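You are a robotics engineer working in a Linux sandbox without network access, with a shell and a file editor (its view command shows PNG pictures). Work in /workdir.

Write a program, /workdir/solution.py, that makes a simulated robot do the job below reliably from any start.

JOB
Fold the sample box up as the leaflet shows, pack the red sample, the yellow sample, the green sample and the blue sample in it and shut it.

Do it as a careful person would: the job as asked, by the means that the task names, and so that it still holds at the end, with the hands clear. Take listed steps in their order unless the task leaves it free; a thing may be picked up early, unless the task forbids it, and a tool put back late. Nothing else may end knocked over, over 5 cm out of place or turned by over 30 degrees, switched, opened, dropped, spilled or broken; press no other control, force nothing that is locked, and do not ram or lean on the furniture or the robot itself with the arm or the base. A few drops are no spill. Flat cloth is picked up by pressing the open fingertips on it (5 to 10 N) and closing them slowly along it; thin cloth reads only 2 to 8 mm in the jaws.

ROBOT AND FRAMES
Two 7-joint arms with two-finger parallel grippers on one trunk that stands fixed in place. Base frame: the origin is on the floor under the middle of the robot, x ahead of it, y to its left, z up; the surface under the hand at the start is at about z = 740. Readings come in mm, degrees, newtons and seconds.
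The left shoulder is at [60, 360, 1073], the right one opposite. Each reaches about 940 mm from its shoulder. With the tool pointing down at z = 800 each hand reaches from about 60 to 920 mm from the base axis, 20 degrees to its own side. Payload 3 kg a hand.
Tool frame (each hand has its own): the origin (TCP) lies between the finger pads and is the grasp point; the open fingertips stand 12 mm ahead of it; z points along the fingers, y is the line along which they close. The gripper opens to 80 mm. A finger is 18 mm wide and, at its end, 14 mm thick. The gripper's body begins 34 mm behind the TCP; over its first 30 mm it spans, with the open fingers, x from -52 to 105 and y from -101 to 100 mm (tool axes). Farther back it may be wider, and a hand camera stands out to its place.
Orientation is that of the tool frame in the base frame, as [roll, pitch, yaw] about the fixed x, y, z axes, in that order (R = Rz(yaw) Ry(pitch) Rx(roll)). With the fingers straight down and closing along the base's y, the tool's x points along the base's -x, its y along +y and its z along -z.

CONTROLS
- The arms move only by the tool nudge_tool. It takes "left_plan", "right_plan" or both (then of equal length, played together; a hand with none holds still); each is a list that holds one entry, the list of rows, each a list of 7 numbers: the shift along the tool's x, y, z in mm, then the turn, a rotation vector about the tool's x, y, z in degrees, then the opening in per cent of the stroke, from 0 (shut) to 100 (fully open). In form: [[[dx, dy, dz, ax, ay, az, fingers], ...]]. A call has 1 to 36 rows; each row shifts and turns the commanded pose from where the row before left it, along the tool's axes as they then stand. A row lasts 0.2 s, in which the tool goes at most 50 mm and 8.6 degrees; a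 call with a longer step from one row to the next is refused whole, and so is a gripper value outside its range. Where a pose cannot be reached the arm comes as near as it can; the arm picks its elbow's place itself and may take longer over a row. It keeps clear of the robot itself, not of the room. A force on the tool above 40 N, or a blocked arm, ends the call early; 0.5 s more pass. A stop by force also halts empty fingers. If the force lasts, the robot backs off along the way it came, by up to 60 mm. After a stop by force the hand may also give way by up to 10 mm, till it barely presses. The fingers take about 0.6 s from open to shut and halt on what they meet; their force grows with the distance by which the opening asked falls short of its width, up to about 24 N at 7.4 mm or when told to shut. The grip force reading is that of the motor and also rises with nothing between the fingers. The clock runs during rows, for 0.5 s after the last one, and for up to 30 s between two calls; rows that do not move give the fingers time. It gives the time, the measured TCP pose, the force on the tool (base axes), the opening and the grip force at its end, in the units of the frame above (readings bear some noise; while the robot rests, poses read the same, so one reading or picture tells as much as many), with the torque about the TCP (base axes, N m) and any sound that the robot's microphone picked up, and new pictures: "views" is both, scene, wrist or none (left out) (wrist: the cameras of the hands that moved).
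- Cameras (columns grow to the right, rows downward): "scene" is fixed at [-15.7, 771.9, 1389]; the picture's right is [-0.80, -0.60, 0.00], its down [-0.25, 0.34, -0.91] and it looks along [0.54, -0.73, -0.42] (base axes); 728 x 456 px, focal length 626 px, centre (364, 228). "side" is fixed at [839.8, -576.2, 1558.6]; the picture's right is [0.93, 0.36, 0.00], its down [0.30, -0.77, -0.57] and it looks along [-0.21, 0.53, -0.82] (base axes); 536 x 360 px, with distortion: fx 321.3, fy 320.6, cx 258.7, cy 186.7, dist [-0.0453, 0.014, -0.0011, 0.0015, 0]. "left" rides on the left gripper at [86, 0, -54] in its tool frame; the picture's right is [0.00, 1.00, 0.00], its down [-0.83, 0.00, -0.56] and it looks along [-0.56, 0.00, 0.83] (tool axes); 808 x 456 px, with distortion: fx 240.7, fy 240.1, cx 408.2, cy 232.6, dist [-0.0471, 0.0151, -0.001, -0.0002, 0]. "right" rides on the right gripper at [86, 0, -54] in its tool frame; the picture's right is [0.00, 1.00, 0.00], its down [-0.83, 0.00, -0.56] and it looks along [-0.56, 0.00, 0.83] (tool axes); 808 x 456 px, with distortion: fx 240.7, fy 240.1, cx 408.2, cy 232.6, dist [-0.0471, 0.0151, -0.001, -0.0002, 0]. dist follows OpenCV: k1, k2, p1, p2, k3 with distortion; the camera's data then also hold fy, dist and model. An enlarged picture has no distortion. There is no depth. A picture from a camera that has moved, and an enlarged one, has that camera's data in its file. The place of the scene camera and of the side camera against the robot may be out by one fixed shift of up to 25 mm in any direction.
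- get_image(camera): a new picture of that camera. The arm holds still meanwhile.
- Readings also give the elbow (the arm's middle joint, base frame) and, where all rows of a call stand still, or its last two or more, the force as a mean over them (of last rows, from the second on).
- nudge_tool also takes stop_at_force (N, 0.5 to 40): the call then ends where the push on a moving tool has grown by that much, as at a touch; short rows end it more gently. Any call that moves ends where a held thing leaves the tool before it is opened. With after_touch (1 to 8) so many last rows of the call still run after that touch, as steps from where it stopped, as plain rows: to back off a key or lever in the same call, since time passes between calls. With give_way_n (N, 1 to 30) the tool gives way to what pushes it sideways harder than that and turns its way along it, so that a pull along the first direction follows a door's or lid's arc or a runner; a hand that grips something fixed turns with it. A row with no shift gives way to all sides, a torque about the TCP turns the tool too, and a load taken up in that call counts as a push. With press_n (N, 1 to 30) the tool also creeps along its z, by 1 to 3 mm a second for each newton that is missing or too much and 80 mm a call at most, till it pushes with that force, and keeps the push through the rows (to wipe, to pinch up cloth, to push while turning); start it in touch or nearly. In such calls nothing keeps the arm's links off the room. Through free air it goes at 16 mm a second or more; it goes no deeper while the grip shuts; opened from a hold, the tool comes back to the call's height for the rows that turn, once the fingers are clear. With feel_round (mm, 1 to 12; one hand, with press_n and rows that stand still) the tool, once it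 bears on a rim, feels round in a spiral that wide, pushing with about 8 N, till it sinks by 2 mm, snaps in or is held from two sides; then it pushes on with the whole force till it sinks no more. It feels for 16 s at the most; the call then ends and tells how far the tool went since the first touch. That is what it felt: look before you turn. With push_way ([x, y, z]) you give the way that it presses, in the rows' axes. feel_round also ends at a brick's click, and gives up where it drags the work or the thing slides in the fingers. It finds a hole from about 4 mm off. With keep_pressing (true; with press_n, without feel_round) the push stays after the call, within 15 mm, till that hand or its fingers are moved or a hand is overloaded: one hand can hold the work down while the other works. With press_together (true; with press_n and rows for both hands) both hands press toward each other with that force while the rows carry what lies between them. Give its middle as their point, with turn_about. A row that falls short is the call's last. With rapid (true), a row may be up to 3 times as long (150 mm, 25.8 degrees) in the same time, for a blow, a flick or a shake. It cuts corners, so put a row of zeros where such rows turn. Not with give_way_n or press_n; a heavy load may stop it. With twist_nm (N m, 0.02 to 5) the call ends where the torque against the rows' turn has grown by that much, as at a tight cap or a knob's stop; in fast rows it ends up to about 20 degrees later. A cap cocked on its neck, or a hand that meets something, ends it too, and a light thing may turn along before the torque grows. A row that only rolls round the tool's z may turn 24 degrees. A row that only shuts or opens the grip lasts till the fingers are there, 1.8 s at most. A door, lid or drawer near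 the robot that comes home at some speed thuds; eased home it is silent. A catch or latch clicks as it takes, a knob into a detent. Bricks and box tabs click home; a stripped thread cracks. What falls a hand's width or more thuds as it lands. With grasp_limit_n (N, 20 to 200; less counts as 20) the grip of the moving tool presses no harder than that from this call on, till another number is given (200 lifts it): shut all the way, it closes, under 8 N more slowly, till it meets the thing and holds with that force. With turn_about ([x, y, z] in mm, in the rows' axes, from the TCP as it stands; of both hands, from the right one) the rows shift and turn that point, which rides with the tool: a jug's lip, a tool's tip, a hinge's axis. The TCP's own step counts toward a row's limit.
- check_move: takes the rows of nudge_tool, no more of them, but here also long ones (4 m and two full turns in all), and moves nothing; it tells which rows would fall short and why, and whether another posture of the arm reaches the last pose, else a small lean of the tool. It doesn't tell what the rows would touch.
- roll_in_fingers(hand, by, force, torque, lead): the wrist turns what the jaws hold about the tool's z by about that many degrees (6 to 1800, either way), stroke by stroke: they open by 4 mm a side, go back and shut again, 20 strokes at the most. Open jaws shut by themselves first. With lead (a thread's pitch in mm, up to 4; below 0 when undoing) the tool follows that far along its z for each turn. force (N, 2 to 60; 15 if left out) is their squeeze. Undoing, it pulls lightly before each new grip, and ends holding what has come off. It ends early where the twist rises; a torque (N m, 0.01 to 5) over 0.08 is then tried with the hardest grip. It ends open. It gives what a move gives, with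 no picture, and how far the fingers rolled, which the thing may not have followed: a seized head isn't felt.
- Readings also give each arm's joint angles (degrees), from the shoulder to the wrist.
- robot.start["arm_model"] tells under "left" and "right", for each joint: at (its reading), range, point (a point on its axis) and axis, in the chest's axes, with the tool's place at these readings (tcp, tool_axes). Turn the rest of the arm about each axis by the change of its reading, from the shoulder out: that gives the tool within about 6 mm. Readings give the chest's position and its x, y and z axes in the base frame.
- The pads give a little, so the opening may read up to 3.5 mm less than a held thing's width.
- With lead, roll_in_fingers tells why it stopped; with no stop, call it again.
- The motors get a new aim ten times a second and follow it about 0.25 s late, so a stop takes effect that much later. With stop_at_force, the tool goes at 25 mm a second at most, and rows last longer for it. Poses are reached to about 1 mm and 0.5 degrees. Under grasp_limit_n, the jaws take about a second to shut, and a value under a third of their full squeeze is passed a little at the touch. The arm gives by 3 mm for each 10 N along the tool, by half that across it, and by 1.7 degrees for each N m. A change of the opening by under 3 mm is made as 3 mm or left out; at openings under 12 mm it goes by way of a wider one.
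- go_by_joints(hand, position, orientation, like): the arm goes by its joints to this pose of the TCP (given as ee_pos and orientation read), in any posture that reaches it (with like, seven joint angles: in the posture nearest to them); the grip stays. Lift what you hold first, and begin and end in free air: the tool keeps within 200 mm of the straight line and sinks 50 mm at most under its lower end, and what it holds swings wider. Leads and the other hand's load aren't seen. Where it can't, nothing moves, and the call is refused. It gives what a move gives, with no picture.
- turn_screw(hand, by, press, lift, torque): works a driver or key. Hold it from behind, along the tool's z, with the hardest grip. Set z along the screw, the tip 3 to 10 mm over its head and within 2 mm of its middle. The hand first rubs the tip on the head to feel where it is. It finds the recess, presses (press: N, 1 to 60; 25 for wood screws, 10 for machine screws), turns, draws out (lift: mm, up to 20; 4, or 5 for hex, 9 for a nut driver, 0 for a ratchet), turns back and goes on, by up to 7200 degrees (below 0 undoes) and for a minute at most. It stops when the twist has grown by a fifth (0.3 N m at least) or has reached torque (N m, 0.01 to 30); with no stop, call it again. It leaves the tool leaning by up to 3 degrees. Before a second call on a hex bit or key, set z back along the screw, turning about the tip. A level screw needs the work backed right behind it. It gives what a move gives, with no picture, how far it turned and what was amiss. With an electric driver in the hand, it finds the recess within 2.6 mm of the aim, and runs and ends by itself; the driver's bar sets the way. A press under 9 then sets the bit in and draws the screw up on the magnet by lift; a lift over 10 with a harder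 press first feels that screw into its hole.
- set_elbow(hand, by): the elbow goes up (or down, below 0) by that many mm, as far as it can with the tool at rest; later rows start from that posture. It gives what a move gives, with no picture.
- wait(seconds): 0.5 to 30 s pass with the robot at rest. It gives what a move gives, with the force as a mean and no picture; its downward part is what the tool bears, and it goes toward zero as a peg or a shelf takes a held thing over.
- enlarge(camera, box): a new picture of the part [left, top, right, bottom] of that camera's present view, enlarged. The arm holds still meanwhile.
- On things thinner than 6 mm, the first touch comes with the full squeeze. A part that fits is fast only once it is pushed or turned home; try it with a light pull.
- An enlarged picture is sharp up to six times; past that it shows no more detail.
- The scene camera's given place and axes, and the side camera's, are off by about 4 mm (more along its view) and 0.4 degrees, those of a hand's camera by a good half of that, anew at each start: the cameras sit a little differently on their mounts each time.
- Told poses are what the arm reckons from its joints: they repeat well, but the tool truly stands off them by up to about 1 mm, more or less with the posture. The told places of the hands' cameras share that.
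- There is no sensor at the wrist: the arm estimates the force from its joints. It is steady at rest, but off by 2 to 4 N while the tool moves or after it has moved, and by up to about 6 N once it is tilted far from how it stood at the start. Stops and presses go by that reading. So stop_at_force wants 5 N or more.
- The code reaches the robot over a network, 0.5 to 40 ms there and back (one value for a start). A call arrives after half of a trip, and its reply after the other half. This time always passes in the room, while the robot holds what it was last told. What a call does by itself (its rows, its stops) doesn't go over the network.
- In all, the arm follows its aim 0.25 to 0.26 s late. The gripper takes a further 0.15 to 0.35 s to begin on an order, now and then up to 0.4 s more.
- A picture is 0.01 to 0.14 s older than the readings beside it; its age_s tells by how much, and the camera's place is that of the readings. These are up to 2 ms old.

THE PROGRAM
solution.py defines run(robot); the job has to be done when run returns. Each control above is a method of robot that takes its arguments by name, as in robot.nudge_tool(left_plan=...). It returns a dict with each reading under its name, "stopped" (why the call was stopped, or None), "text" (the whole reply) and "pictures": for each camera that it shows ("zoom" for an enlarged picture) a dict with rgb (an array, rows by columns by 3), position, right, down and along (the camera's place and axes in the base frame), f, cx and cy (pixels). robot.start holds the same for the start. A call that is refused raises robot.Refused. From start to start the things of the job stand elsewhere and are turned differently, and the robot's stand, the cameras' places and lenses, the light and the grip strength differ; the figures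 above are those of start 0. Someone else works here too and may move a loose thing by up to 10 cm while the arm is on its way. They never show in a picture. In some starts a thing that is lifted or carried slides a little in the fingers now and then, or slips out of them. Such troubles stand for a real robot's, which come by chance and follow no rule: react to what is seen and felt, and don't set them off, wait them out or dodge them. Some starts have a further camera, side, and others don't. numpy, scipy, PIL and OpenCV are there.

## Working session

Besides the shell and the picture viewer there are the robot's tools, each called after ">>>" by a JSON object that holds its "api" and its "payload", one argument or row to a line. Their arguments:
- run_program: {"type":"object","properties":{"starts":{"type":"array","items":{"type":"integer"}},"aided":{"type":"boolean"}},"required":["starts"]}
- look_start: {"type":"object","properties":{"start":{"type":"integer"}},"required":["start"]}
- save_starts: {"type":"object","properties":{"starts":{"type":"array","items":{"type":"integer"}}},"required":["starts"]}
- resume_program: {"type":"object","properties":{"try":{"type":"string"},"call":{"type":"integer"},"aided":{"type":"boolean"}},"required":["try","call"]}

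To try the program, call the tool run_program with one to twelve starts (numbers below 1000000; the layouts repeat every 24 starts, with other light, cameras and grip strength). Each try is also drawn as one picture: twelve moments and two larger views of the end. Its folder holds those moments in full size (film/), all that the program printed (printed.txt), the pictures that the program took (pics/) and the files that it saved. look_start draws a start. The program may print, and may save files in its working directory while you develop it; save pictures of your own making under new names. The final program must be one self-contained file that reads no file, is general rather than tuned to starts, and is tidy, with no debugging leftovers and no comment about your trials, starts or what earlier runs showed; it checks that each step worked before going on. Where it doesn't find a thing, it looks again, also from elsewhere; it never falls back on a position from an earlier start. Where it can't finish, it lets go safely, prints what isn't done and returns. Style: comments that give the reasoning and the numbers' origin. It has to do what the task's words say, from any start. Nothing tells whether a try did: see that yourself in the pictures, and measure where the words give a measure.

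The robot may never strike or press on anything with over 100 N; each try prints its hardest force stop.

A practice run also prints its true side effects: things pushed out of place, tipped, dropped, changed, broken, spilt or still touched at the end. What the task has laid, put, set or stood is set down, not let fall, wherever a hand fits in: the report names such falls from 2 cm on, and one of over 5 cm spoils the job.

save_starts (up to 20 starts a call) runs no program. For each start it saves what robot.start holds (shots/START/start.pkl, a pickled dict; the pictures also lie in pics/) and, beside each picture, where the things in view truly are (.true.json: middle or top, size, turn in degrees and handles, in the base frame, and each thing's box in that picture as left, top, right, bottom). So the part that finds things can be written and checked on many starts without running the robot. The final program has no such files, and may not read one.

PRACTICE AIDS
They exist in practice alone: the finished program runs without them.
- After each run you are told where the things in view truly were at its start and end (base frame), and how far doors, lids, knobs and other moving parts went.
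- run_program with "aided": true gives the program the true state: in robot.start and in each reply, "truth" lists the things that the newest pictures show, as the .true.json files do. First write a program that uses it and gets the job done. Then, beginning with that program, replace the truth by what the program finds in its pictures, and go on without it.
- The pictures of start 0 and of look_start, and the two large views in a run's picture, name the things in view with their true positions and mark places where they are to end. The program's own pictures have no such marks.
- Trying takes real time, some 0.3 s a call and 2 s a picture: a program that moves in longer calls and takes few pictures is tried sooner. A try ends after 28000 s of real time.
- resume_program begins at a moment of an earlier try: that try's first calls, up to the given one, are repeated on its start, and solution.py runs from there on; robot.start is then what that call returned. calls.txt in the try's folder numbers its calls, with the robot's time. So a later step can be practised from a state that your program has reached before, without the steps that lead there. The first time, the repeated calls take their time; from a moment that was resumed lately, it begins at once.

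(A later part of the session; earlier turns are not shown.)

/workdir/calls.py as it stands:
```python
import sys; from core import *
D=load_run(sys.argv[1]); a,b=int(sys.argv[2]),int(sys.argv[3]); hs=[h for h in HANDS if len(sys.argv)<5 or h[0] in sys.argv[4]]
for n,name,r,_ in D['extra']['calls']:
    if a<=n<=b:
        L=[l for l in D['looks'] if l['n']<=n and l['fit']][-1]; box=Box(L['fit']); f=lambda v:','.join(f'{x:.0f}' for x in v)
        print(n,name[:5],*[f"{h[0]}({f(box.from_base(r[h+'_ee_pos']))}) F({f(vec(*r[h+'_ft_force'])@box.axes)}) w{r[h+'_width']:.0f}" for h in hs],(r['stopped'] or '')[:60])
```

```bash
cd /workdir && cat src/70* && python3 calls.py 084_start54 738 765 | cut -c1-260
```

```text
# ---------------------------------------------------------------------------
# Looking
# ---------------------------------------------------------------------------

PLACE = {"x": 4, "y": 4, "yaw": 2}


def borne_out(box, views, which=ALL_RIMS, share=0.6, least=25):
    """A right fit finds over nine edge points in ten, a wrong place under half."""
    found, expected = support(box, views, which)
    return expected >= least and found > share * expected


def fit_box(box, views, scans):
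    """The box as these views show it, or None. scans maps doubtful creases to their ranges."""
    doubtful = rims_carried_by(scans)
    free = {**PLACE, **{name: 3 for name in box.state if name in PANELS}, **dict.fromkeys(scans, 8)}
    for search in (False, True):
        if search:
            box = relocate(box, views, 120, 120, 40)
        box = refine(box, views, PLACE, which=ALL_RIMS[~doubtful])
        fit = refine(box, views, free, (8, 5, 3, 2) if scans else (4, 3, 2))
        if not all(borne_out(fit, views, ALL_RIMS[rims_carried_by([name])], 0.93, 8) for name in scans):
            others = [refine(other, views, free, (4, 3, 2)) for other in scan_creases(box, views, scans)]
            # What was expected has a start of five points.
            fit = max([fit] + others, key=lambda trial: merit(trial, views) + 5 * (trial is fit))
        if borne_out(fit, views):
            return fit
    return None


def glance(rig, hands, scans=None):
    """Bring the box up to date from where the hands are. Returns how far it moved, or None."""
    views = [rig.view(hand) for hand in hands]
    box = fit_box(rig.box, views, scans or {})
    if box is None:
        return None
    marks = [(0, -150, 0), (0, 150, 0)]
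    moved = np.linalg.norm(box.to_base(marks) - rig.box.to_base(marks), axis=1).max()
    # Part of the box, seen from close by, can match at a wrong place: a shift has to be plain.
    if moved > 5 and not borne_out(box, views, share=0.85):
        return None
    rig.box = box
    return moved


def stand_clear(rig, hand):
    """Up and to the hand's own side, over nothing that stands tall."""
    if hand == "left" and rig.at("right")[1] > 100:  # it has reached across for a sample
        stand_clear(rig, "right")
    side = 1 if hand == "left" else -1
    rig.rise(hand, 150)
    place = vec(520, rig.box["y"] + 30 + side * 300, rig.box["z"] + 260)
    rig.hover(hand, rig.local(place, DOWN), 0)
    rig.unwind(hand)


def inspect(rig, scans=None, height=190):
    """Look the whole box over with the right hand's camera, from more sides if need be."""
    stand_clear(rig, "left")
    views = []
    for yaw in (0, 90, 180, 45):
        rig.hover("right", (vec(-20, -50, height), tool(yaw), 80), height, hold=1)
        rig.unwind("right")
        views.insert(0, rig.view("right"))
        box = fit_box(rig.box, views[:2], scans or {}) if len(views) > 1 else None
        if box:
            rig.box = box
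            return views
    raise Trouble("the box is not to be seen")


def come_over(rig, hand, waypoint, height=110):
    """Stand over a waypoint and look once more, since the box may have been moved meanwhile."""
    for _ in range(3):
        rig.hover(hand, waypoint, height, hold=1)
        moved = glance(rig, [hand])
        if moved is None or moved < 5:
            return


def hold_down(rig, hand, u, v, axes, opening=80, newtons=27, top=CARD, height=110):
    """Pin the card with the fingertips, and stay so: the arm is a spring."""
    touch = vec(u, v, top) - tip_drop(axes)
    come_over(rig, hand, (touch, axes, opening), height)
    rig.elbow_out(hand)
    rig.descend(hand, (touch + 2 * Z, axes, opening))
    unloaded = rig.force(hand)[2]
    rig.go(hand, (touch - 0.8 * newtons / STIFFNESS * Z, None, None), step=3, hold=2)
    if abs(rig.at(hand)[2] - touch[2]) > 4:
        raise Trouble(f"the {hand} hand does not find the card where it should be")
    missing = newtons - (rig.force(hand)[2] - min(unloaded, 0))
    rig.shift(hand, -np.clip(missing / STIFFNESS, 0, 6) * Z, step=2, hold=1)


def feel_height(rig, hand, u, v, axes):
    """How much higher than reckoned the flat card lies, by a touch."""
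    come_over(rig, hand, (vec(u, v, 40), axes, 80), 90)
    rig.go(hand, (vec(u, v, 40), None, None), step=25)
    if not rig.go(hand, (vec(u, v, -10), None, None), step=3, stop_at_force=7):
        raise Trouble("no table under the box")
    rig.shift(hand, -4 * Z, step=2, hold=1)
    error = rig.at(hand)[2] - TIP - CARD
    rig.rise(hand, 90)
    return error


def calibrate(rig, hand, position, yaws):
    """Views of the flat blank with the wrist turned, which part the camera's errors from its place."""
    views = []
    for yaw in yaws:
        rig.hover(hand, (position, tool(yaw), 80), position[2], hold=1)
        views.append(rig.view(hand))
    return views


def fit_camera(rig, hand, views):
    """Fit a hand's camera and the blank together; None if they do not agree in every view."""
    box = refine(rig.box, views, {"x": 10, "y": 10, "yaw": 3}, (12, 8, 5, 3, 2), [rig.mount[hand]])
    if all(borne_out(box, [view]) for view in views):
        return box
    rig.mount[hand][:] = 0
    return None


def find_blank(rig):
    """Find the flat blank, which lies in front of the right arm with its lid to the right."""
    for x, y in ((560, -300), (560, -150), (620, -420)):
        rig.go_both({"left": [rig.local(vec(560, y + 450, 1050), DOWN, 80)],
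                     "right": [rig.local(vec(x, y, 1050), DOWN, 80)]}, hold=1)
        views = [rig.view("right"), rig.view("left")]
        guess = Box({"x": x + 120, "y": y + 150, "z": rig.box["z"], "yaw": 0})
        box = relocate(guess, views[:1], 150, 280, 45)
        found, expected = support(box, views[:1], reach=5.0)
        if found > 0.6 * expected > 60:
            rig.box = box
            # Shut, the fingers hide other parts of the table than open.
            rig.go_both({hand: [(None, None, 0)] for hand in HANDS}, hold=4)
            return views + [rig.view(hand) for hand in HANDS]
    raise Trouble("the flat box is not to be seen")


def survey(rig):
    """Find the blank, the table's height and both cameras' errors. Returns the views from above."""
    rig.box = Box({"z": 740.0})  # the height given for the table, until it has been touched
    for _ in range(3):
        overview = find_blank(rig)
        stand_clear(rig, "left")
        views = calibrate(rig, "right", vec(-20, -50, 180), (0, 180, 90))
        box = fit_camera(rig, "right", views)
        if box is None:
            continue
        rig.box = box
        rig.box = box.changed({"z": box["z"] + feel_height(rig, "right", 0, 0, tool(90))})
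        rig.box = fit_camera(rig, "right", views) or rig.box
        stand_clear(rig, "right")
        box = fit_camera(rig, "left", calibrate(rig, "left", vec(-70, 150, 180), (0, -180, -90)))
        if box is not None and np.linalg.norm(rig.box.origin - box.origin) < 7:
            rig.mount["left"][6:] += (rig.box.origin - box.origin)[:2]
            return overview
    raise Trouble("the cameras' pictures of the flat box do not agree")
739 nudge l(-72,332,259) F(1,0,-1) w50 r(-1,-243,230) F(0,3,1) w0 
740 nudge l(2,75,109) F(2,3,-1) w80 r(-1,-242,230) F(-0,3,1) w0 
742 nudge l(1,75,79) F(4,2,-1) w80 r(-1,-242,230) F(-0,3,1) w0 
743 nudge l(3,75,64) F(2,1,-0) w80 r(-1,-242,230) F(0,2,0) w0 
744 nudge l(4,75,62) F(-2,3,14) w80 r(-1,-242,231) F(0,2,0) w0 
745 nudge l(4,74,62) F(-4,3,20) w80 r(-1,-242,231) F(0,2,0) w0 
746 nudge l(4,74,62) F(-4,3,20) w80 r(-1,-237,94) F(0,5,3) w0 
747 nudge l(4,74,62) F(-3,2,19) w80 r(-1,2,109) F(-1,-1,3) w0 
748 nudge l(4,75,64) F(3,0,-0) w80 r(-0,2,109) F(-1,-0,4) w0 
749 nudge l(3,115,65) F(3,2,-0) w80 r(-0,2,109) F(-0,-1,4) w0 
750 nudge l(3,110,69) F(0,2,-2) w80 r(-0,2,109) F(1,0,3) w0 
751 nudge l(3,110,69) F(1,2,-3) w80 r(-0,8,98) F(-1,-1,13) w0 
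752 nudge l(4,76,60) F(-0,9,-4) w79 r(0,8,98) F(-1,-2,13) w0 
753 nudge l(4,76,60) F(3,9,-6) w80 r(0,9,96) F(-7,-7,27) w0 
754 nudge l(3,73,151) F(2,1,-1) w80 r(0,12,176) F(0,0,2) w0 
755 nudge l(2,134,152) F(2,-0,0) w80 r(1,-48,176) F(-1,2,1) w0 
756 nudge l(3,134,152) F(2,-0,-0) w80 r(1,-48,176) F(-1,2,1) w0 
757 nudge l(-73,330,262) F(1,-1,-2) w80 r(1,-48,176) F(-0,2,1) w0 
758 nudge l(-73,329,262) F(1,-1,-3) w80 r(-19,-47,220) F(1,-0,1) w80 
760 nudge l(-73,329,262) F(2,-1,-3) w80 r(-19,-47,219) F(0,-1,1) w80 
762 nudge l(-73,329,262) F(2,-1,-3) w80 r(-19,-46,220) F(1,-1,1) w80 
764 nudge l(-73,329,262) F(1,-1,-3) w80 r(-19,-47,220) F(0,-1,2) w80 
```

```bash
cd /workdir && cat src/60* && cat src/20*
```

```text
# ---------------------------------------------------------------------------
# Moving the arms
#
# A waypoint is (position, axes, opening in mm) in the box frame; None keeps a part
# as it is. The two arms reckon their places up to 3 mm apart, so the right arm sets
# the frame and the left one gets an offset.
# ---------------------------------------------------------------------------

HANDS = ("left", "right")
OTHER = {"left": "right", "right": "left"}
SHOULDER = {"left": vec(60, 360, 1073), "right": vec(60, -360, 1073)}
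YAW_MIDDLE = {"left": -88, "right": 68}  # the last joint turns 165 degrees either way of this
TIP = 12.0          # fingertips ahead of the TCP
FINGER = 13.2       # a fingertip's thickness
FINGER_HALF = 8.75  # half its width
STIFFNESS = 2.3     # N for each mm that the aim lies under a surface
STAY = (None, None, None)


class Slipped(Trouble):
    """What the hand carried has left it."""


class OutOfReach(Trouble):
    """The arm has ended well short of its aim."""


def lean_and_yaw(hand, axes):
    """Split an orientation into a lean (rotation vector) and a yaw within the wrist's range."""
    back = -axes[:, 2]
    across = np.cross(Z, back)
    size = np.linalg.norm(across)
    lean = across / size * np.arctan2(size, back[2]) if size > 1e-9 else np.zeros(3)
    upright = Rotation.from_rotvec(-lean).as_matrix() @ axes @ DOWN
    yaw = np.degrees(np.arctan2(upright[1, 0], upright[0, 0]))
    return lean, YAW_MIDDLE[hand] + wrap(yaw - YAW_MIDDLE[hand])


def rows_needed(hand, start, end, step, turn):
    (lean0, yaw0), (lean1, yaw1) = lean_and_yaw(hand, start[1]), lean_and_yaw(hand, end[1])
    angle = np.degrees(np.linalg.norm(lean1 - lean0)) + abs(yaw1 - yaw0)
    return int(max(1, np.ceil(np.linalg.norm(end[0] - start[0]) / step), np.ceil(angle / turn)))


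def between(hand, start, end, count):
    """Poses from start to end; the yaw goes the way that stays within the wrist's range."""
    (lean0, yaw0), (lean1, yaw1) = lean_and_yaw(hand, start[1]), lean_and_yaw(hand, end[1])
    return [(start[0] + (end[0] - start[0]) * f,
             Rotation.from_rotvec(lean0 + (lean1 - lean0) * f).as_matrix() @ tool(yaw0 + (yaw1 - yaw0) * f),
             end[2]) for f in np.arange(1, count + 1) / count]


def as_rows(start, poses):
    return [[float(n) for n in (*(a[1].T @ (b[0] - a[0])),
                                *Rotation.from_matrix(a[1].T @ b[1]).as_rotvec(degrees=True), b[2] / 0.8)]
            for a, b in zip([start] + poses, poses)]


def tip_drop(axes):
    """From the TCP to the lowest line of the fingertips, for a hand that leans edgewise."""
    return axes @ vec(-7.5 * np.clip(axes[2, 0] * 50, -1, 1), 0, TIP)


class Rig:
    def __init__(self, robot):
        self.robot = robot
        self.reading = robot.start
        self.box = Box({})
        self.mount = {hand: np.zeros(8) for hand in HANDS}
        self.sink = {hand: 0.0 for hand in HANDS}  # how much too high each arm reckons itself
        self.aim = {hand: (*self.told(hand), float(np.clip(self.width(hand), 0, 80))) for hand in HANDS}
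        self.clicks = 0

    # -- readings --

    def note(self, reply):
        if "left_ee_pos" in reply:
            self.reading = reply
        self.clicks += sum(line.count("click") for line in reply["text"].splitlines()
                           if line.startswith("heard"))
        return reply

    def told(self, hand):
        return (vec(*self.reading[hand + "_ee_pos"]),
                Rotation.from_euler("xyz", self.reading[hand + "_orientation"], degrees=True).as_matrix())

    def offset(self, hand):
        return vec(*self.mount[hand][6:], -self.sink[hand])

    def at(self, hand):
        """The measured TCP in the box frame."""
        return self.box.from_base(self.told(hand)[0] + self.offset(hand))

    def aimed(self, hand):
        """The commanded waypoint."""
        position, axes, opening = self.aim[hand]
        return self.box.from_base(position + self.offset(hand)), self.box.axes.T @ axes, opening

    def width(self, hand):
        return self.reading[hand + "_width"]

    def force(self, hand):
        return self.box.axes.T @ vec(*self.reading[hand + "_ft_force"])

    def local(self, position, axes, opening=None):
        """A waypoint from a pose in the base frame."""
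        return self.box.from_base(position), self.box.axes.T @ axes, opening

    def view(self, hand):
        picture = self.note(self.robot.get_image(camera=hand))["pictures"][hand]
        own, other = ((self.told(h)[0] + self.offset(h), self.told(h)[1], self.width(h))
                      for h in (hand, OTHER[hand]))
        return View(picture, self.mount[hand], own, other)

    def wait(self, seconds):
        self.note(self.robot.wait(seconds=seconds))

    # -- motion --

    def sync(self, hand):
        """Count further rows from where the hand really is, which cancels its lag."""
        self.aim[hand] = (*self.told(hand), self.aim[hand][2])

    def resolve(self, hand, waypoint, last):
        position, axes, opening = waypoint
        return (last[0] if position is None else self.box.to_base(position) - self.offset(hand),
                last[1] if axes is None else self.box.axes @ axes,
                last[2] if opening is None else float(opening))

    def paths(self, routes, step, turn):
        """One pose for each row; hands that move together reach their waypoints together."""
        paths = {hand: [self.aim[hand]] for hand in routes}
        for waypoints in zip(*routes.values()):
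            ends = {h: self.resolve(h, w, paths[h][-1]) for h, w in zip(routes, waypoints)}
            count = max(rows_needed(h, paths[h][-1], ends[h], step, turn) for h in routes)
            for hand in routes:
                paths[hand] += between(hand, paths[hand][-1], ends[hand], count)
        return {hand: path[1:] for hand, path in paths.items()}

    def go_both(self, routes, step=40, turn=8, hold=0, carrying=False, **options):
        """Move through waypoints at step mm a row, then stand for hold rows.

        Returns whether a touch asked for with stop_at_force has ended the move.
        """
        paths = {h: path + path[-1:] * hold for h, path in self.paths(routes, step, turn).items()}
        resumed = 0
        while all(paths.values()):
            plans = {h + "_plan": [as_rows(self.aim[h], path[:36])] for h, path in paths.items()}
            reply = self.note(self.robot.nudge_tool(**plans, **options))
            stopped, done = reply["stopped"], 36
            fell_short = "short by" in reply["text"]
            for hand, path in paths.items():
                self.aim[hand] = path[:36][-1]
                position, axes = self.told(hand)
                off = np.linalg.norm(position - self.aim[hand][0])
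                twisted = np.degrees(Rotation.from_matrix(axes.T @ self.aim[hand][1]).magnitude())
                # Under the 40 N that stop it, the arm gives by 17 mm at most.
                if stopped or fell_short or off > 25 or "press_n" in options:
                    self.sync(hand)
                if fell_short and not stopped and (off > 12 or twisted > 4):
                    raise OutOfReach(f"the {hand} hand cannot reach its place")
            if stopped and "left the tool" in stopped:
                if carrying:
                    raise Slipped(stopped)
                # Card that slides off a finger is reported like a lost load: carry on.
                resumed += 1
                row = re.search(r"row (\d+)", stopped)
                done = int(row.group(1)) - 1 if row else 0
                if resumed > 8:
                    raise Trouble(stopped)
            elif stopped and "stop_at_force" in options and "its limit" not in stopped:
                return True
            elif stopped:
                raise Trouble(stopped)
            paths = {hand: path[done:] for hand, path in paths.items()}
        return False

    def unwind(self, hand):
        """With the upper arm upright, joints 1 and 3 share an axis and drift against each other
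        from move to move, till the elbow swings in to the trunk. Turn them back."""
        joints = self.reading[hand + "_joint angles"]
        if abs(joints[0]) > 30 and abs(joints[1]) < 25:
            with suppress(self.robot.Refused):
                self.note(self.robot.go_by_joints(
                    hand=hand, position=self.reading[hand + "_ee_pos"],
                    orientation=self.reading[hand + "_orientation"],
                    like=[0, abs(joints[1]), wrap(joints[0] + joints[2]), joints[3], 0, *joints[5:]]))
                self.sync(hand)

    def elbow_out(self, hand):
        """Each forearm bulges by 85 mm toward the other; an elbow swung outward turns that away."""
        line = unit(wrist_centre(hand, *self.told(hand)) - SHOULDER[hand])
        upper = vec(*self.reading[hand + "_elbow"]) - SHOULDER[hand]
        radius = upper - line * (upper @ line)
        swing, side = (33, 1) if hand == "left" else (20, -1)
        drop = radius[2] - np.linalg.norm(radius) * np.hypot(*line[:2]) * cos_sin(swing)[0]
        if drop > 3 and side * radius @ np.cross(Z, line) > 0:
            with suppress(self.robot.Refused):
                self.note(self.robot.set_elbow(hand=hand, by=-float(drop)))

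    def reaches(self, hand, route):
        """Whether the robot says that the hand can follow this route."""
        rows = as_rows(self.aim[hand], self.paths({hand: route}, 200, 45)[hand])
        return "would fall short" not in self.robot.check_move(**{hand + "_plan": [rows]})["text"]

    def go(self, hand, *waypoints, **options):
        return self.go_both({hand: waypoints}, **options)

    def shift(self, hand, by, **options):
        return self.go(hand, (self.aimed(hand)[0] + by, None, None), **options)

    def grip(self, hand, opening, **options):
        self.go(hand, (None, None, opening), hold=3, **options)

    def rise(self, hand, height, **options):
        """Straight up, so that no finger drags over the card; a stretched arm goes as far as it can."""
        with suppress(OutOfReach):
            self.shift(hand, max(0.0, height - self.aimed(hand)[0][2]) * Z, **options)

    def hover(self, hand, waypoint, height, **options):
        """Up, then across to stand over a waypoint."""
        here, (position, axes, opening) = self.aimed(hand)[0], waypoint
        height = max(height, position[2])
        over = (vec(*position[:2], height), axes, opening)
        try:
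            self.go(hand, (vec(*here[:2], max(height, here[2])), None, None), over, **options)
        except OutOfReach:  # what it lost on the way up, it makes good here
            self.go(hand, over, **options)

    def descend(self, hand, waypoint):
        """Down onto a waypoint, feeling the last of the way: a sample may have come to lie there."""
        position, axes, opening = waypoint
        above = min(self.aimed(hand)[0][2], max(position[2] + 15, SAMPLE_HEIGHT + 2 * TIP))
        self.go(hand, (vec(*position[:2], above), axes, opening), step=25)
        self.sync(hand)
        # Meeting the table at 25 mm/s is a blow of 40 N, so the last 6 mm go slowly.
        last = sweep(lambda height: (position + height * Z, axes, opening), 7.5, 0, 5)
        if self.go(hand, *last, step=5, stop_at_force=10) and self.at(hand)[2] > position[2] + 5:
            raise Trouble(f"something lies under the {hand} hand")

    def way(self, hand, direction):
        return [float(n) for n in self.aimed(hand)[1].T @ unit(direction)]


def let_go(rig, carrier=None):
    """Set down and release what is held, then lift both hands together, which keeps the arms apart."""
    for hand in HANDS:
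        rig.sync(hand)
        width = rig.width(hand)
        with suppress(Trouble):
            if hand == carrier:
                if rig.aim[hand][2] == 0 and width > SAMPLE_WIDTH - 9:
                    rig.go(hand, (vec(*rig.at(hand)[:2], TIP), None, None), step=5, stop_at_force=6)
                rig.grip(hand, min(80, width + 8))
            elif 1 < width < 45:  # folded card springs open in the jaws and would hang on
                rig.grip(hand, width + 30)
    lift = np.clip(150 - min(rig.at(hand)[2] for hand in HANDS), 30, 140)
    for move in (vec(0, 0, lift), vec(0, 60, 0)):
        with suppress(Trouble):
            rig.go_both({hand: [(rig.aimed(hand)[0] + move * vec(1, side, 1), None, None)]
                         for hand, side in zip(HANDS, (1, -1))}, step=15)
# ---------------------------------------------------------------------------
# The box: a tree of flat panels joined by creases
#
# Box frame: origin on the table under the middle of the base, u along the long
# walls (away from the robot), v toward the front wall, z up. All lengths are
# those of the flat blank, measured in straightened pictures of it.
# ---------------------------------------------------------------------------

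CARD = 3.0        # thickness; the creases lie in its middle
HALF_U = 91.5     # creases of the sides
HALF_V = 71.5     # creases of the front and back wall
EAR_V = 68.5      # creases of the ears
WALL = 45.5       # height of the front and back wall, crease to crease
SIDE = 44.6       # a side, crease to edge
WALL_TOP = 6.0    # the strip over which the inner wall rolls
INNER = 43.2      # the inner wall without its tabs
LID_V = -117.2    # crease of the lid
FLAP_V = -249.7   # crease of the lid's flap
LID_U = 87.5      # creases of the lid's wings
FLAP = 37.0       # the flap, crease to edge
RIM = 48.5        # height of the locked front wall


class Panel:
    def __init__(self, parent, hinge, outward, *outlines):
        self.parent = parent
        self.hinge = vec(*hinge, 0)
        self.axis = np.cross(vec(*outward, 0), Z)
        self.solids = [Solid(o, -CARD / 2, CARD / 2) for o in outlines]


def both_halves(*points):
    return list(points) + [(-u, v) for u, v in reversed(points)]


def make_panels():
    top = HALF_V + WALL
    inner = top + WALL_TOP
    end = inner + INNER
    tabs = [[(s * 32.7, end), (s * 67.5, end), (s * 65.5, end + 3.1), (s * 34.7, end + 3.1)]
            for s in (-1, 1)]
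    panels = {
        "base": Panel(None, (0, 0), (0, 1), both_halves((HALF_U, -HALF_V), (HALF_U, HALF_V))),
        "front": Panel("base", (0, HALF_V), (0, 1), both_halves((92.6, HALF_V), (92.6, top))),
        "top": Panel("front", (0, top), (0, 1), both_halves((88.4, top), (88.4, inner))),
        "inner": Panel("top", (0, inner), (0, 1), both_halves((88.4, inner), (85.4, end)), *tabs),
        "back": Panel("base", (0, -HALF_V), (0, -1), both_halves((HALF_U, -HALF_V), (HALF_U, LID_V))),
        "lid": Panel("back", (0, LID_V), (0, -1), both_halves((LID_U, LID_V), (LID_U, FLAP_V))),
        "flap": Panel("lid", (0, FLAP_V), (0, -1), both_halves((81.9, FLAP_V), (70.6, FLAP_V - FLAP))),
    }
    wing = [(87.5, -122.8), (94.1, -124.2), (101.6, -128.9), (109.4, -137.6),
            (116.7, -148.8), (124.1, -163.4), (124.1, -228.6), (87.5, -242.6)]
    for s in (-1, 1):
        u0, u1 = s * HALF_U, s * (HALF_U + SIDE)
        panels["side", s] = Panel("base", (u0, 0), (s, 0),
                                  [(u0, -EAR_V), (u1, -EAR_V), (u1, EAR_V), (u0, EAR_V)])
        for t, tip in ((1, 127.0), (-1, 120.5)):
            ear = [(94.4, EAR_V), (134.2, EAR_V), (134.2, tip - 20), (124.2, tip), (94.4, tip)]
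            panels["ear", s, t] = Panel(("side", s), (0, t * EAR_V), (0, t),
                                        [(s * u, t * v) for u, v in ear])
        panels["wing", s] = Panel("lid", (s * LID_U, 0), (s, 0), [(s * u, v) for u, v in wing])
    return panels


PANELS = make_panels()
SIDES = [("side", s) for s in (-1, 1)]
EARS = [("ear", s, t) for t in (-1, 1) for s in (-1, 1)]
WINGS = [("wing", s) for s in (-1, 1)]


def unfold(angles):
    """Where each panel lies in the box frame: {name: (rotation, shift)}."""
    frames = {None: (np.eye(3), vec(0, 0, CARD / 2))}
    for name, panel in PANELS.items():
        turn, shift = frames[panel.parent]
        own = rot(panel.axis, angles.get(name, 0.0))
        frames[name] = turn @ own, shift + turn @ (panel.hinge - own @ panel.hinge)
    del frames[None]
    return frames


def on_panel(name, angles, point):
    turn, shift = unfold(angles)[name]
    return turn @ vec(*point) + shift


def in_blank(points):
    return np.any([s.holds(points) for p in PANELS.values() for s in p.solids], 0)


def make_rims(spacing=4.0):
    """Points on the box's edges: panel, point, direction along the edge, face.

    A cut edge has points on both faces (+1, -1), with the card to the left of the
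    direction as seen from that face. A crease has them on its axis (face 0), once in
    each direction, since either side of it may turn out to be the box's outline.
    """
    rims = []
    for index, panel in enumerate(PANELS.values()):
        for solid in panel.solids:
            corners = np.c_[solid.outline, np.zeros(len(solid.outline))]
            for k, (a, b) in enumerate(zip(corners, np.roll(corners, -1, 0)), 2):
                count = max(1, int(np.linalg.norm(b - a) / spacing))
                points = a + (np.arange(count)[:, None] + 0.5) / count * (b - a)
                cut = ~in_blank(points + solid.normals[k])
                solid.cut[k] = cut.mean() > 0.5
                hinged = panel.parent and np.linalg.norm(np.cross(a + b - 2 * panel.hinge, panel.axis)) < 0.1
                for s in (1, -1):
                    rims += [(index, p + s * CARD / 2 * Z, s * unit(b - a), s) for p in points[cut]]
                    rims += [(index, p, s * unit(b - a), 0) for p in points[~cut] if hinged]
    return [np.array(column) for column in zip(*rims)]


RIM_PANEL, RIM_POINT, RIM_ALONG, RIM_FACE = make_rims()


def rims_carried_by(creases):
    """Which rim points move when one of these creases turns."""
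    carried = set(creases)
    for name, panel in PANELS.items():
        if panel.parent in carried:
            carried.add(name)
    return np.array([name in carried for name in PANELS])[RIM_PANEL]


class Box:
    """What is known of the box: x, y, z, yaw of its frame and every crease's angle."""

    def __init__(self, state):
        self.state = dict(state)

    def __getitem__(self, key):
        return self.state.get(key, 0.0)

    def changed(self, changes):
        return Box({**self.state, **changes})

    @property
    def axes(self):
        return rot(Z, self["yaw"])

    @property
    def origin(self):
        return vec(self["x"], self["y"], self["z"])

    def to_base(self, points):
        return np.asarray(points, float) @ self.axes.T + self.origin

    def from_base(self, points):
        return (np.asarray(points, float) - self.origin) @ self.axes

    def frames(self):
        axes = self.axes
        return {name: (axes @ turn, axes @ shift + self.origin)
                for name, (turn, shift) in unfold(self.state).items()}

    def rims(self, which):
        """Base-frame points, edge directions and face normals of these rim points."""
        turns, shifts = (np.array(c)[RIM_PANEL[which]] for c in zip(*self.frames().values()))
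        return (np.einsum("nij,nj->ni", turns, RIM_POINT[which]) + shifts,
                np.einsum("nij,nj->ni", turns, RIM_ALONG[which]),
                turns[:, :, 2] * RIM_FACE[which, None])

    def solids(self):
        return [(solid, *frame, name) for name, frame in self.frames().items()
                for solid in PANELS[name].solids]
```

```bash
cd /workdir && ls runs/084_start54 runs/084_start54/film && tail -30 runs/084_start54/printed.txt | cut -c1-330; cat calls.py | head -60; python3 calls.py 084_start52 735 790 | cut -c1-200 | tail -32
```

```text
runs/084_start54:
calls.txt
data.pkl
film
film.png
pics
printed.txt
solution.py

runs/084_start54/film:
00_0s.png
01_60s.png
02_97s.png
03_165s.png
04_233s.png
05_382s.png
06_527s.png
07_772s.png
08_904s.png
09_1118s.png
10_1311s.png
11_1597s.png






























import sys; from core import *
D=load_run(sys.argv[1]); a,b=int(sys.argv[2]),int(sys.argv[3]); hs=[h for h in HANDS if len(sys.argv)<5 or h[0] in sys.argv[4]]
for n,name,r,_ in D['extra']['calls']:
    if a<=n<=b:
        L=[l for l in D['looks'] if l['n']<=n and l['fit']][-1]; box=Box(L['fit']); f=lambda v:','.join(f'{x:.0f}' for x in v)
        print(n,name[:5],*[f"{h[0]}({f(box.from_base(r[h+'_ee_pos']))}) F({f(vec(*r[h+'_ft_force'])@box.axes)}) w{r[h+'_width']:.0f}" for h in hs],(r['stopped'] or '')[:60])
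```

```bash
cd /workdir && grep -v '^\s*$' runs/084_start54/printed.txt | tail -14 | cut -c1-400; for s in 48 50 52 53 56 58 59 60 61 64 68; do echo == $s; n=$(grep '>> #' runs/084_start$s/printed.txt | grep shut_lid | head -1 | sed 's/.*#\([0-9]*\).*/\1/'); python3 calls.py 084_start$s $((n+9)) $((n+18)) | cut -c1-110 ; done | head -150
```

```text
#704 look2 ok 433/466 1s d(-1.0,-0.9,0.1) NS86/91 BW46/45 LID1/0 FWG101/97
>> #704 pack['blue'] t=1426 real=1607
   right cost0 askew0 aside0 lean0 open50 (709,-37)->(555,-207,180)
   off [-0.9 -0.1 15.1] 0 tilt 0 BW45 |596,-227,0 y0 t0
#732 look2 ok 442/472 1s d(-1.3,-0.8,0.1) NS85/91 BW46/45 LID1/0 FWG101/97
#738 look2 ok 436/466 1s d(-1.2,-1.1,0.0) NS86/91 BW46/45 LID1/0 FWG101/97
>> #738 shut_lid t=1488 real=1668
#741 look1 NONE 75/212 2s d(-1.2,-1.1,0.0) NS86/91 FWG101/97
shutting the lid: the lid jams
#761 look2 NONE 30/468 18s d(-3.2,-65.1,0.0) NS86/91 BW46/48 LID1/36 FWG101/97
#763 look2 NONE 14/441 16s d(-3.2,-65.1,0.0) NS86/91 BW46/48 LID1/36 FWG101/97
#765 look2 NONE 14/384 15s d(-3.2,-65.1,0.0) NS86/91 BW46/48 LID1/36 FWG101/97
Stopped at: the box is not to be seen. Not done: shutting the lid.
END 767 NBE92 FBE90 BW48 LID36 FL75 NW94 FWG97 |598,-163,0 y0 t0 real=1814
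== 48
616 nudge l(5,73,62) F(-3,3,19) w80 r(0,2,110) F(-0,-1,3) w0 
617 nudge l(4,73,65) F(-1,1,-2) w80 r(1,2,110) F(1,0,4) w0 
618 nudge l(4,113,65) F(-1,0,-1) w80 r(1,2,109) F(0,-1,3) w0 
619 nudge l(4,108,70) F(-0,-0,-1) w80 r(0,2,109) F(0,-0,3) w0 
620 nudge l(4,109,70) F(1,1,0) w80 r(1,9,94) F(2,0,4) w0 
621 nudge l(5,74,62) F(-1,4,-1) w80 r(1,9,94) F(1,-2,5) w0 
622 nudge l(4,73,62) F(-1,3,-2) w80 r(0,13,86) F(2,-1,3) w0 
623 nudge l(4,74,62) F(-1,4,-2) w80 r(0,15,77) F(1,-1,4) w0 
624 nudge l(4,102,72) F(-1,-0,-2) w80 r(0,15,77) F(1,0,4) w0 
625 nudge l(4,161,131) F(-1,1,-2) w80 r(0,15,77) F(1,0,3) w0 
== 50
732 nudge l(-2,73,62) F(0,3,17) w80 r(-1,2,110) F(0,-2,0) w0 
733 nudge l(-3,72,64) F(3,1,-1) w80 r(-1,3,110) F(-1,-1,1) w0 
734 nudge l(-3,112,64) F(2,-0,-0) w80 r(-1,2,110) F(-1,-1,1) w0 
735 nudge l(-3,108,69) F(0,-0,0) w80 r(-1,2,110) F(-2,0,1) w0 
736 nudge l(-3,108,69) F(1,0,-0) w80 r(-0,10,94) F(-1,0,1) w0 
737 nudge l(-2,72,62) F(-1,4,4) w80 r(-0,10,95) F(-0,-1,2) w0 
738 nudge l(-2,72,61) F(-0,3,0) w80 r(-0,14,86) F(-1,-2,-0) w0 
739 nudge l(-2,72,61) F(-0,2,1) w80 r(0,15,77) F(-2,-1,-0) w0 
740 nudge l(-2,101,71) F(0,-0,-0) w80 r(0,15,78) F(-2,-0,-1) w0 
741 nudge l(-3,161,130) F(1,-0,-0) w80 r(0,15,78) F(-2,-1,-0) w0 
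== 52
649 nudge l(-1,73,63) F(-2,0,20) w80 r(-0,-235,94) F(1,2,2) w0 
650 nudge l(-1,74,63) F(-1,1,20) w80 r(-1,3,108) F(1,-2,2) w0 
651 nudge l(-1,73,64) F(1,-1,-2) w80 r(-1,3,108) F(1,-0,2) w0 
652 nudge l(-1,114,64) F(-0,-2,-0) w80 r(-1,3,108) F(0,-0,2) w0 
653 nudge l(-1,109,69) F(0,0,-2) w80 r(-1,2,108) F(1,-0,2) w0 
654 nudge l(-1,109,69) F(0,-0,-2) w80 r(-0,10,92) F(0,1,4) w0 
655 nudge l(-1,73,62) F(0,1,0) w80 r(-0,10,93) F(1,-0,4) w0 
656 nudge l(-1,73,62) F(1,1,-0) w80 r(-1,12,85) F(1,0,3) w0 
657 nudge l(-1,73,62) F(1,1,-0) w80 r(-1,15,76) F(1,1,3) w0 
658 nudge l(-1,101,72) F(2,-2,-2) w80 r(-0,15,75) F(1,2,3) w0 
== 53
686 nudge l(1,73,61) F(-7,2,19) w80 r(-1,-238,93) F(1,2,1) w0 
687 nudge l(2,73,61) F(-5,2,19) w80 r(1,3,110) F(1,-0,2) w0 
688 nudge l(1,73,64) F(-3,-0,-1) w80 r(1,3,110) F(1,1,3) w0 
689 nudge l(0,113,64) F(-3,0,0) w80 r(1,3,110) F(1,1,2) w0 
690 nudge l(1,108,69) F(-2,1,1) w80 r(1,2,110) F(2,1,1) w0 
691 nudge l(1,108,69) F(-2,0,1) w80 r(1,11,94) F(1,0,1) w0 
692 nudge l(1,72,61) F(-1,1,0) w80 r(1,10,95) F(1,-1,3) w0 
693 nudge l(1,72,61) F(-1,2,1) w80 r(1,13,86) F(1,0,3) w0 
694 nudge l(1,72,61) F(-2,2,1) w80 r(1,15,78) F(2,-2,3) w0 
695 nudge l(0,101,72) F(-3,-0,0) w80 r(1,15,77) F(1,-1,3) w0 
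== 56
712 nudge l(-0,72,61) F(-4,-1,18) w80 r(1,3,109) F(0,-1,1) w0 
713 nudge l(-1,73,64) F(1,-1,-3) w80 r(2,2,108) F(1,-1,2) w0 
714 nudge l(-1,114,64) F(1,-2,-4) w80 r(2,2,108) F(2,-1,1) w0 
715 nudge l(-1,108,68) F(-1,-0,-3) w80 r(2,2,109) F(2,-1,1) w0 
716 nudge l(-1,108,68) F(-1,-0,-3) w80 r(2,11,93) F(1,0,1) w0 
717 nudge l(-1,72,61) F(1,1,-1) w80 r(2,10,93) F(0,-1,2) w0 
718 nudge l(-1,72,61) F(2,1,-3) w80 r(1,13,85) F(1,-2,2) w0 
719 nudge l(-1,72,61) F(1,1,-3) w80 r(2,16,76) F(1,-2,0) w0 
720 nudge l(-1,102,70) F(1,-2,-2) w80 r(2,16,76) F(0,-1,0) w0 
721 nudge l(-1,162,130) F(1,-2,-2) w80 r(2,16,76) F(1,-1,0) w0 
== 58
660 nudge l(-1,72,62) F(-0,-0,18) w80 r(1,3,109) F(1,-3,-0) w0 
661 nudge l(-2,71,65) F(1,-2,-2) w80 r(1,2,109) F(1,-2,0) w0 
662 nudge l(-2,112,66) F(1,-3,-1) w80 r(1,2,108) F(1,-2,0) w0 
663 nudge l(-2,107,69) F(1,-1,-2) w80 r(1,3,108) F(2,-1,0) w0 
664 nudge l(-2,107,69) F(1,-2,-2) w80 r(1,11,93) F(2,-1,1) w0 
665 nudge l(-2,71,62) F(2,1,-1) w80 r(1,10,94) F(1,-2,1) w0 
666 nudge l(-2,71,61) F(3,-0,-1) w80 r(1,13,86) F(2,-1,-1) w0 
667 nudge l(-2,71,61) F(3,-0,-1) w80 r(1,15,77) F(2,-1,0) w0 
668 nudge l(-2,100,72) F(0,-3,-2) w80 r(0,15,76) F(1,-1,-0) w0 
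669 nudge l(-2,160,131) F(1,-3,-4) w80 r(1,15,77) F(1,-1,0) w0 
== 59
751 nudge l(1,70,63) F(-2,1,20) w80 r(0,-237,93) F(-0,2,1) w0 
752 nudge l(1,71,63) F(-0,-1,19) w80 r(1,2,109) F(-0,-1,1) w0 
753 nudge l(1,71,67) F(0,-2,2) w80 r(1,2,109) F(0,0,2) w0 
754 nudge l(0,111,67) F(-1,-1,0) w80 r(1,2,109) F(-0,-0,2) w0 
755 nudge l(1,106,69) F(-0,0,0) w80 r(1,1,109) F(0,0,1) w0 
756 nudge l(1,106,70) F(-1,-1,1) w80 r(1,10,94) F(2,0,3) w0 
757 nudge l(0,70,63) F(-1,1,2) w80 r(1,9,94) F(1,-2,3) w0 
758 nudge l(0,70,62) F(-2,2,2) w80 r(0,12,86) F(0,-1,4) w0 
759 nudge l(0,70,62) F(-1,0,1) w80 r(0,15,77) F(0,0,2) w0 
760 nudge l(-0,99,73) F(-1,-2,0) w80 r(1,15,77) F(-0,1,2) w0 
== 60
687 nudge l(-2,70,62) F(-4,3,18) w80 r(1,3,109) F(-0,-3,1) w0 
688 nudge l(-2,72,65) F(1,2,-2) w80 r(1,4,109) F(-1,-1,2) w0 
689 nudge l(-3,111,65) F(0,-1,-0) w80 r(1,3,109) F(-1,-2,2) w0 
690 nudge l(-3,106,69) F(0,1,-2) w80 r(1,3,109) F(-1,-1,2) w0 
691 nudge l(-2,106,69) F(-0,0,-0) w80 r(1,11,93) F(-2,-0,3) w0 
692 nudge l(-2,70,62) F(1,2,-2) w80 r(1,10,94) F(-2,-2,3) w0 
693 nudge l(-2,70,62) F(1,2,-1) w80 r(1,14,86) F(-2,-3,1) w0 
694 nudge l(-2,70,62) F(1,2,-0) w80 r(1,16,76) F(-2,-3,1) w0 
695 nudge l(-2,99,72) F(1,-2,-1) w80 r(1,16,77) F(-3,-2,1) w0 
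696 nudge l(-2,159,132) F(1,0,-1) w80 r(1,16,77) F(-2,-2,2) w0 
== 61
684 nudge l(3,74,62) F(-2,2,20) w79 r(-0,2,108) F(1,-4,-1) w0 
685 nudge l(2,73,64) F(2,0,-0) w79 r(-0,2,108) F(1,-3,-0) w0 
686 nudge l(2,113,64) F(1,-1,-0) w79 r(-0,2,108) F(1,-3,-0) w0 
687 nudge l(3,109,70) F(2,0,0) w79 r(0,2,108) F(0,-2,1) w0 
688 nudge l(3,108,69) F(3,1,0) w79 r(0,10,93) F(-0,-1,2) w0 
689 nudge l(3,73,62) F(1,4,0) w79 r(1,10,93) F(1,-4,2) w0 
690 nudge l(3,73,62) F(2,2,-0) w79 r(1,13,85) F(0,-3,0) w0 
691 nudge l(2,73,62) F(2,2,-1) w79 r(0,16,76) F(2,-2,1) w0 
692 nudge l(3,101,72) F(2,-2,-1) w79 r(0,15,76) F(2,-1,-0) w0 
693 nudge l(3,162,131) F(2,-0,0) w79 r(0,16,76) F(1,-1,1) w0 
== 64
739 nudge l(1,76,62) F(-3,5,20) w80 r(0,3,109) F(1,-4,1) w0 
740 nudge l(0,75,65) F(-1,1,-0) w80 r(1,4,109) F(1,-3,1) w0 
741 nudge l(-0,116,65) F(-1,2,0) w80 r(1,3,109) F(1,-3,1) w0 
742 nudge l(1,111,68) F(-0,2,-0) w80 r(1,3,109) F(1,-2,1) w0 
743 nudge l(0,111,68) F(-0,0,-1) w80 r(1,11,93) F(1,-2,1) w0 
744 nudge l(1,75,61) F(0,5,2) w80 r(1,11,94) F(-0,-3,2) w0 
745 nudge l(0,75,60) F(-0,4,1) w80 r(1,14,85) F(-0,-2,0) w0 
746 nudge l(0,75,60) F(-1,4,1) w80 r(1,16,77) F(1,-4,1) w0 
747 nudge l(0,105,70) F(-1,1,-0) w80 r(0,16,76) F(0,-2,1) w0 
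748 nudge l(-0,164,129) F(-1,1,-0) w80 r(1,16,76) F(1,-2,0) w0 
== 68
699 nudge l(1,72,62) F(-0,2,18) w80 r(-0,3,110) F(-1,-2,-1) w0 
700 nudge l(1,73,64) F(3,-0,-1) w80 r(0,2,110) F(-0,-1,-0) w0 
701 nudge l(0,113,64) F(3,-1,-1) w80 r(0,2,110) F(-0,-1,-0) w0 
702 nudge l(1,107,68) F(3,0,0) w80 r(0,2,110) F(0,-1,0) w0 
703 nudge l(1,108,68) F(3,0,0) w80 r(1,11,94) F(0,-3,0) w0 
704 nudge l(1,72,61) F(2,1,2) w80 r(0,10,95) F(-1,-3,2) w0 
705 nudge l(1,72,61) F(1,2,0) w80 r(0,13,87) F(-1,-3,-0) w0 
706 nudge l(1,72,61) F(1,2,-0) w80 r(-0,15,78) F(1,-2,-0) w0 
707 nudge l(-0,101,71) F(2,0,0) w80 r(-0,15,78) F(1,-1,0) w0 
708 nudge l(1,160,130) F(1,-0,-0) w80 r(-0,15,78) F(1,-1,-0) w0 
```

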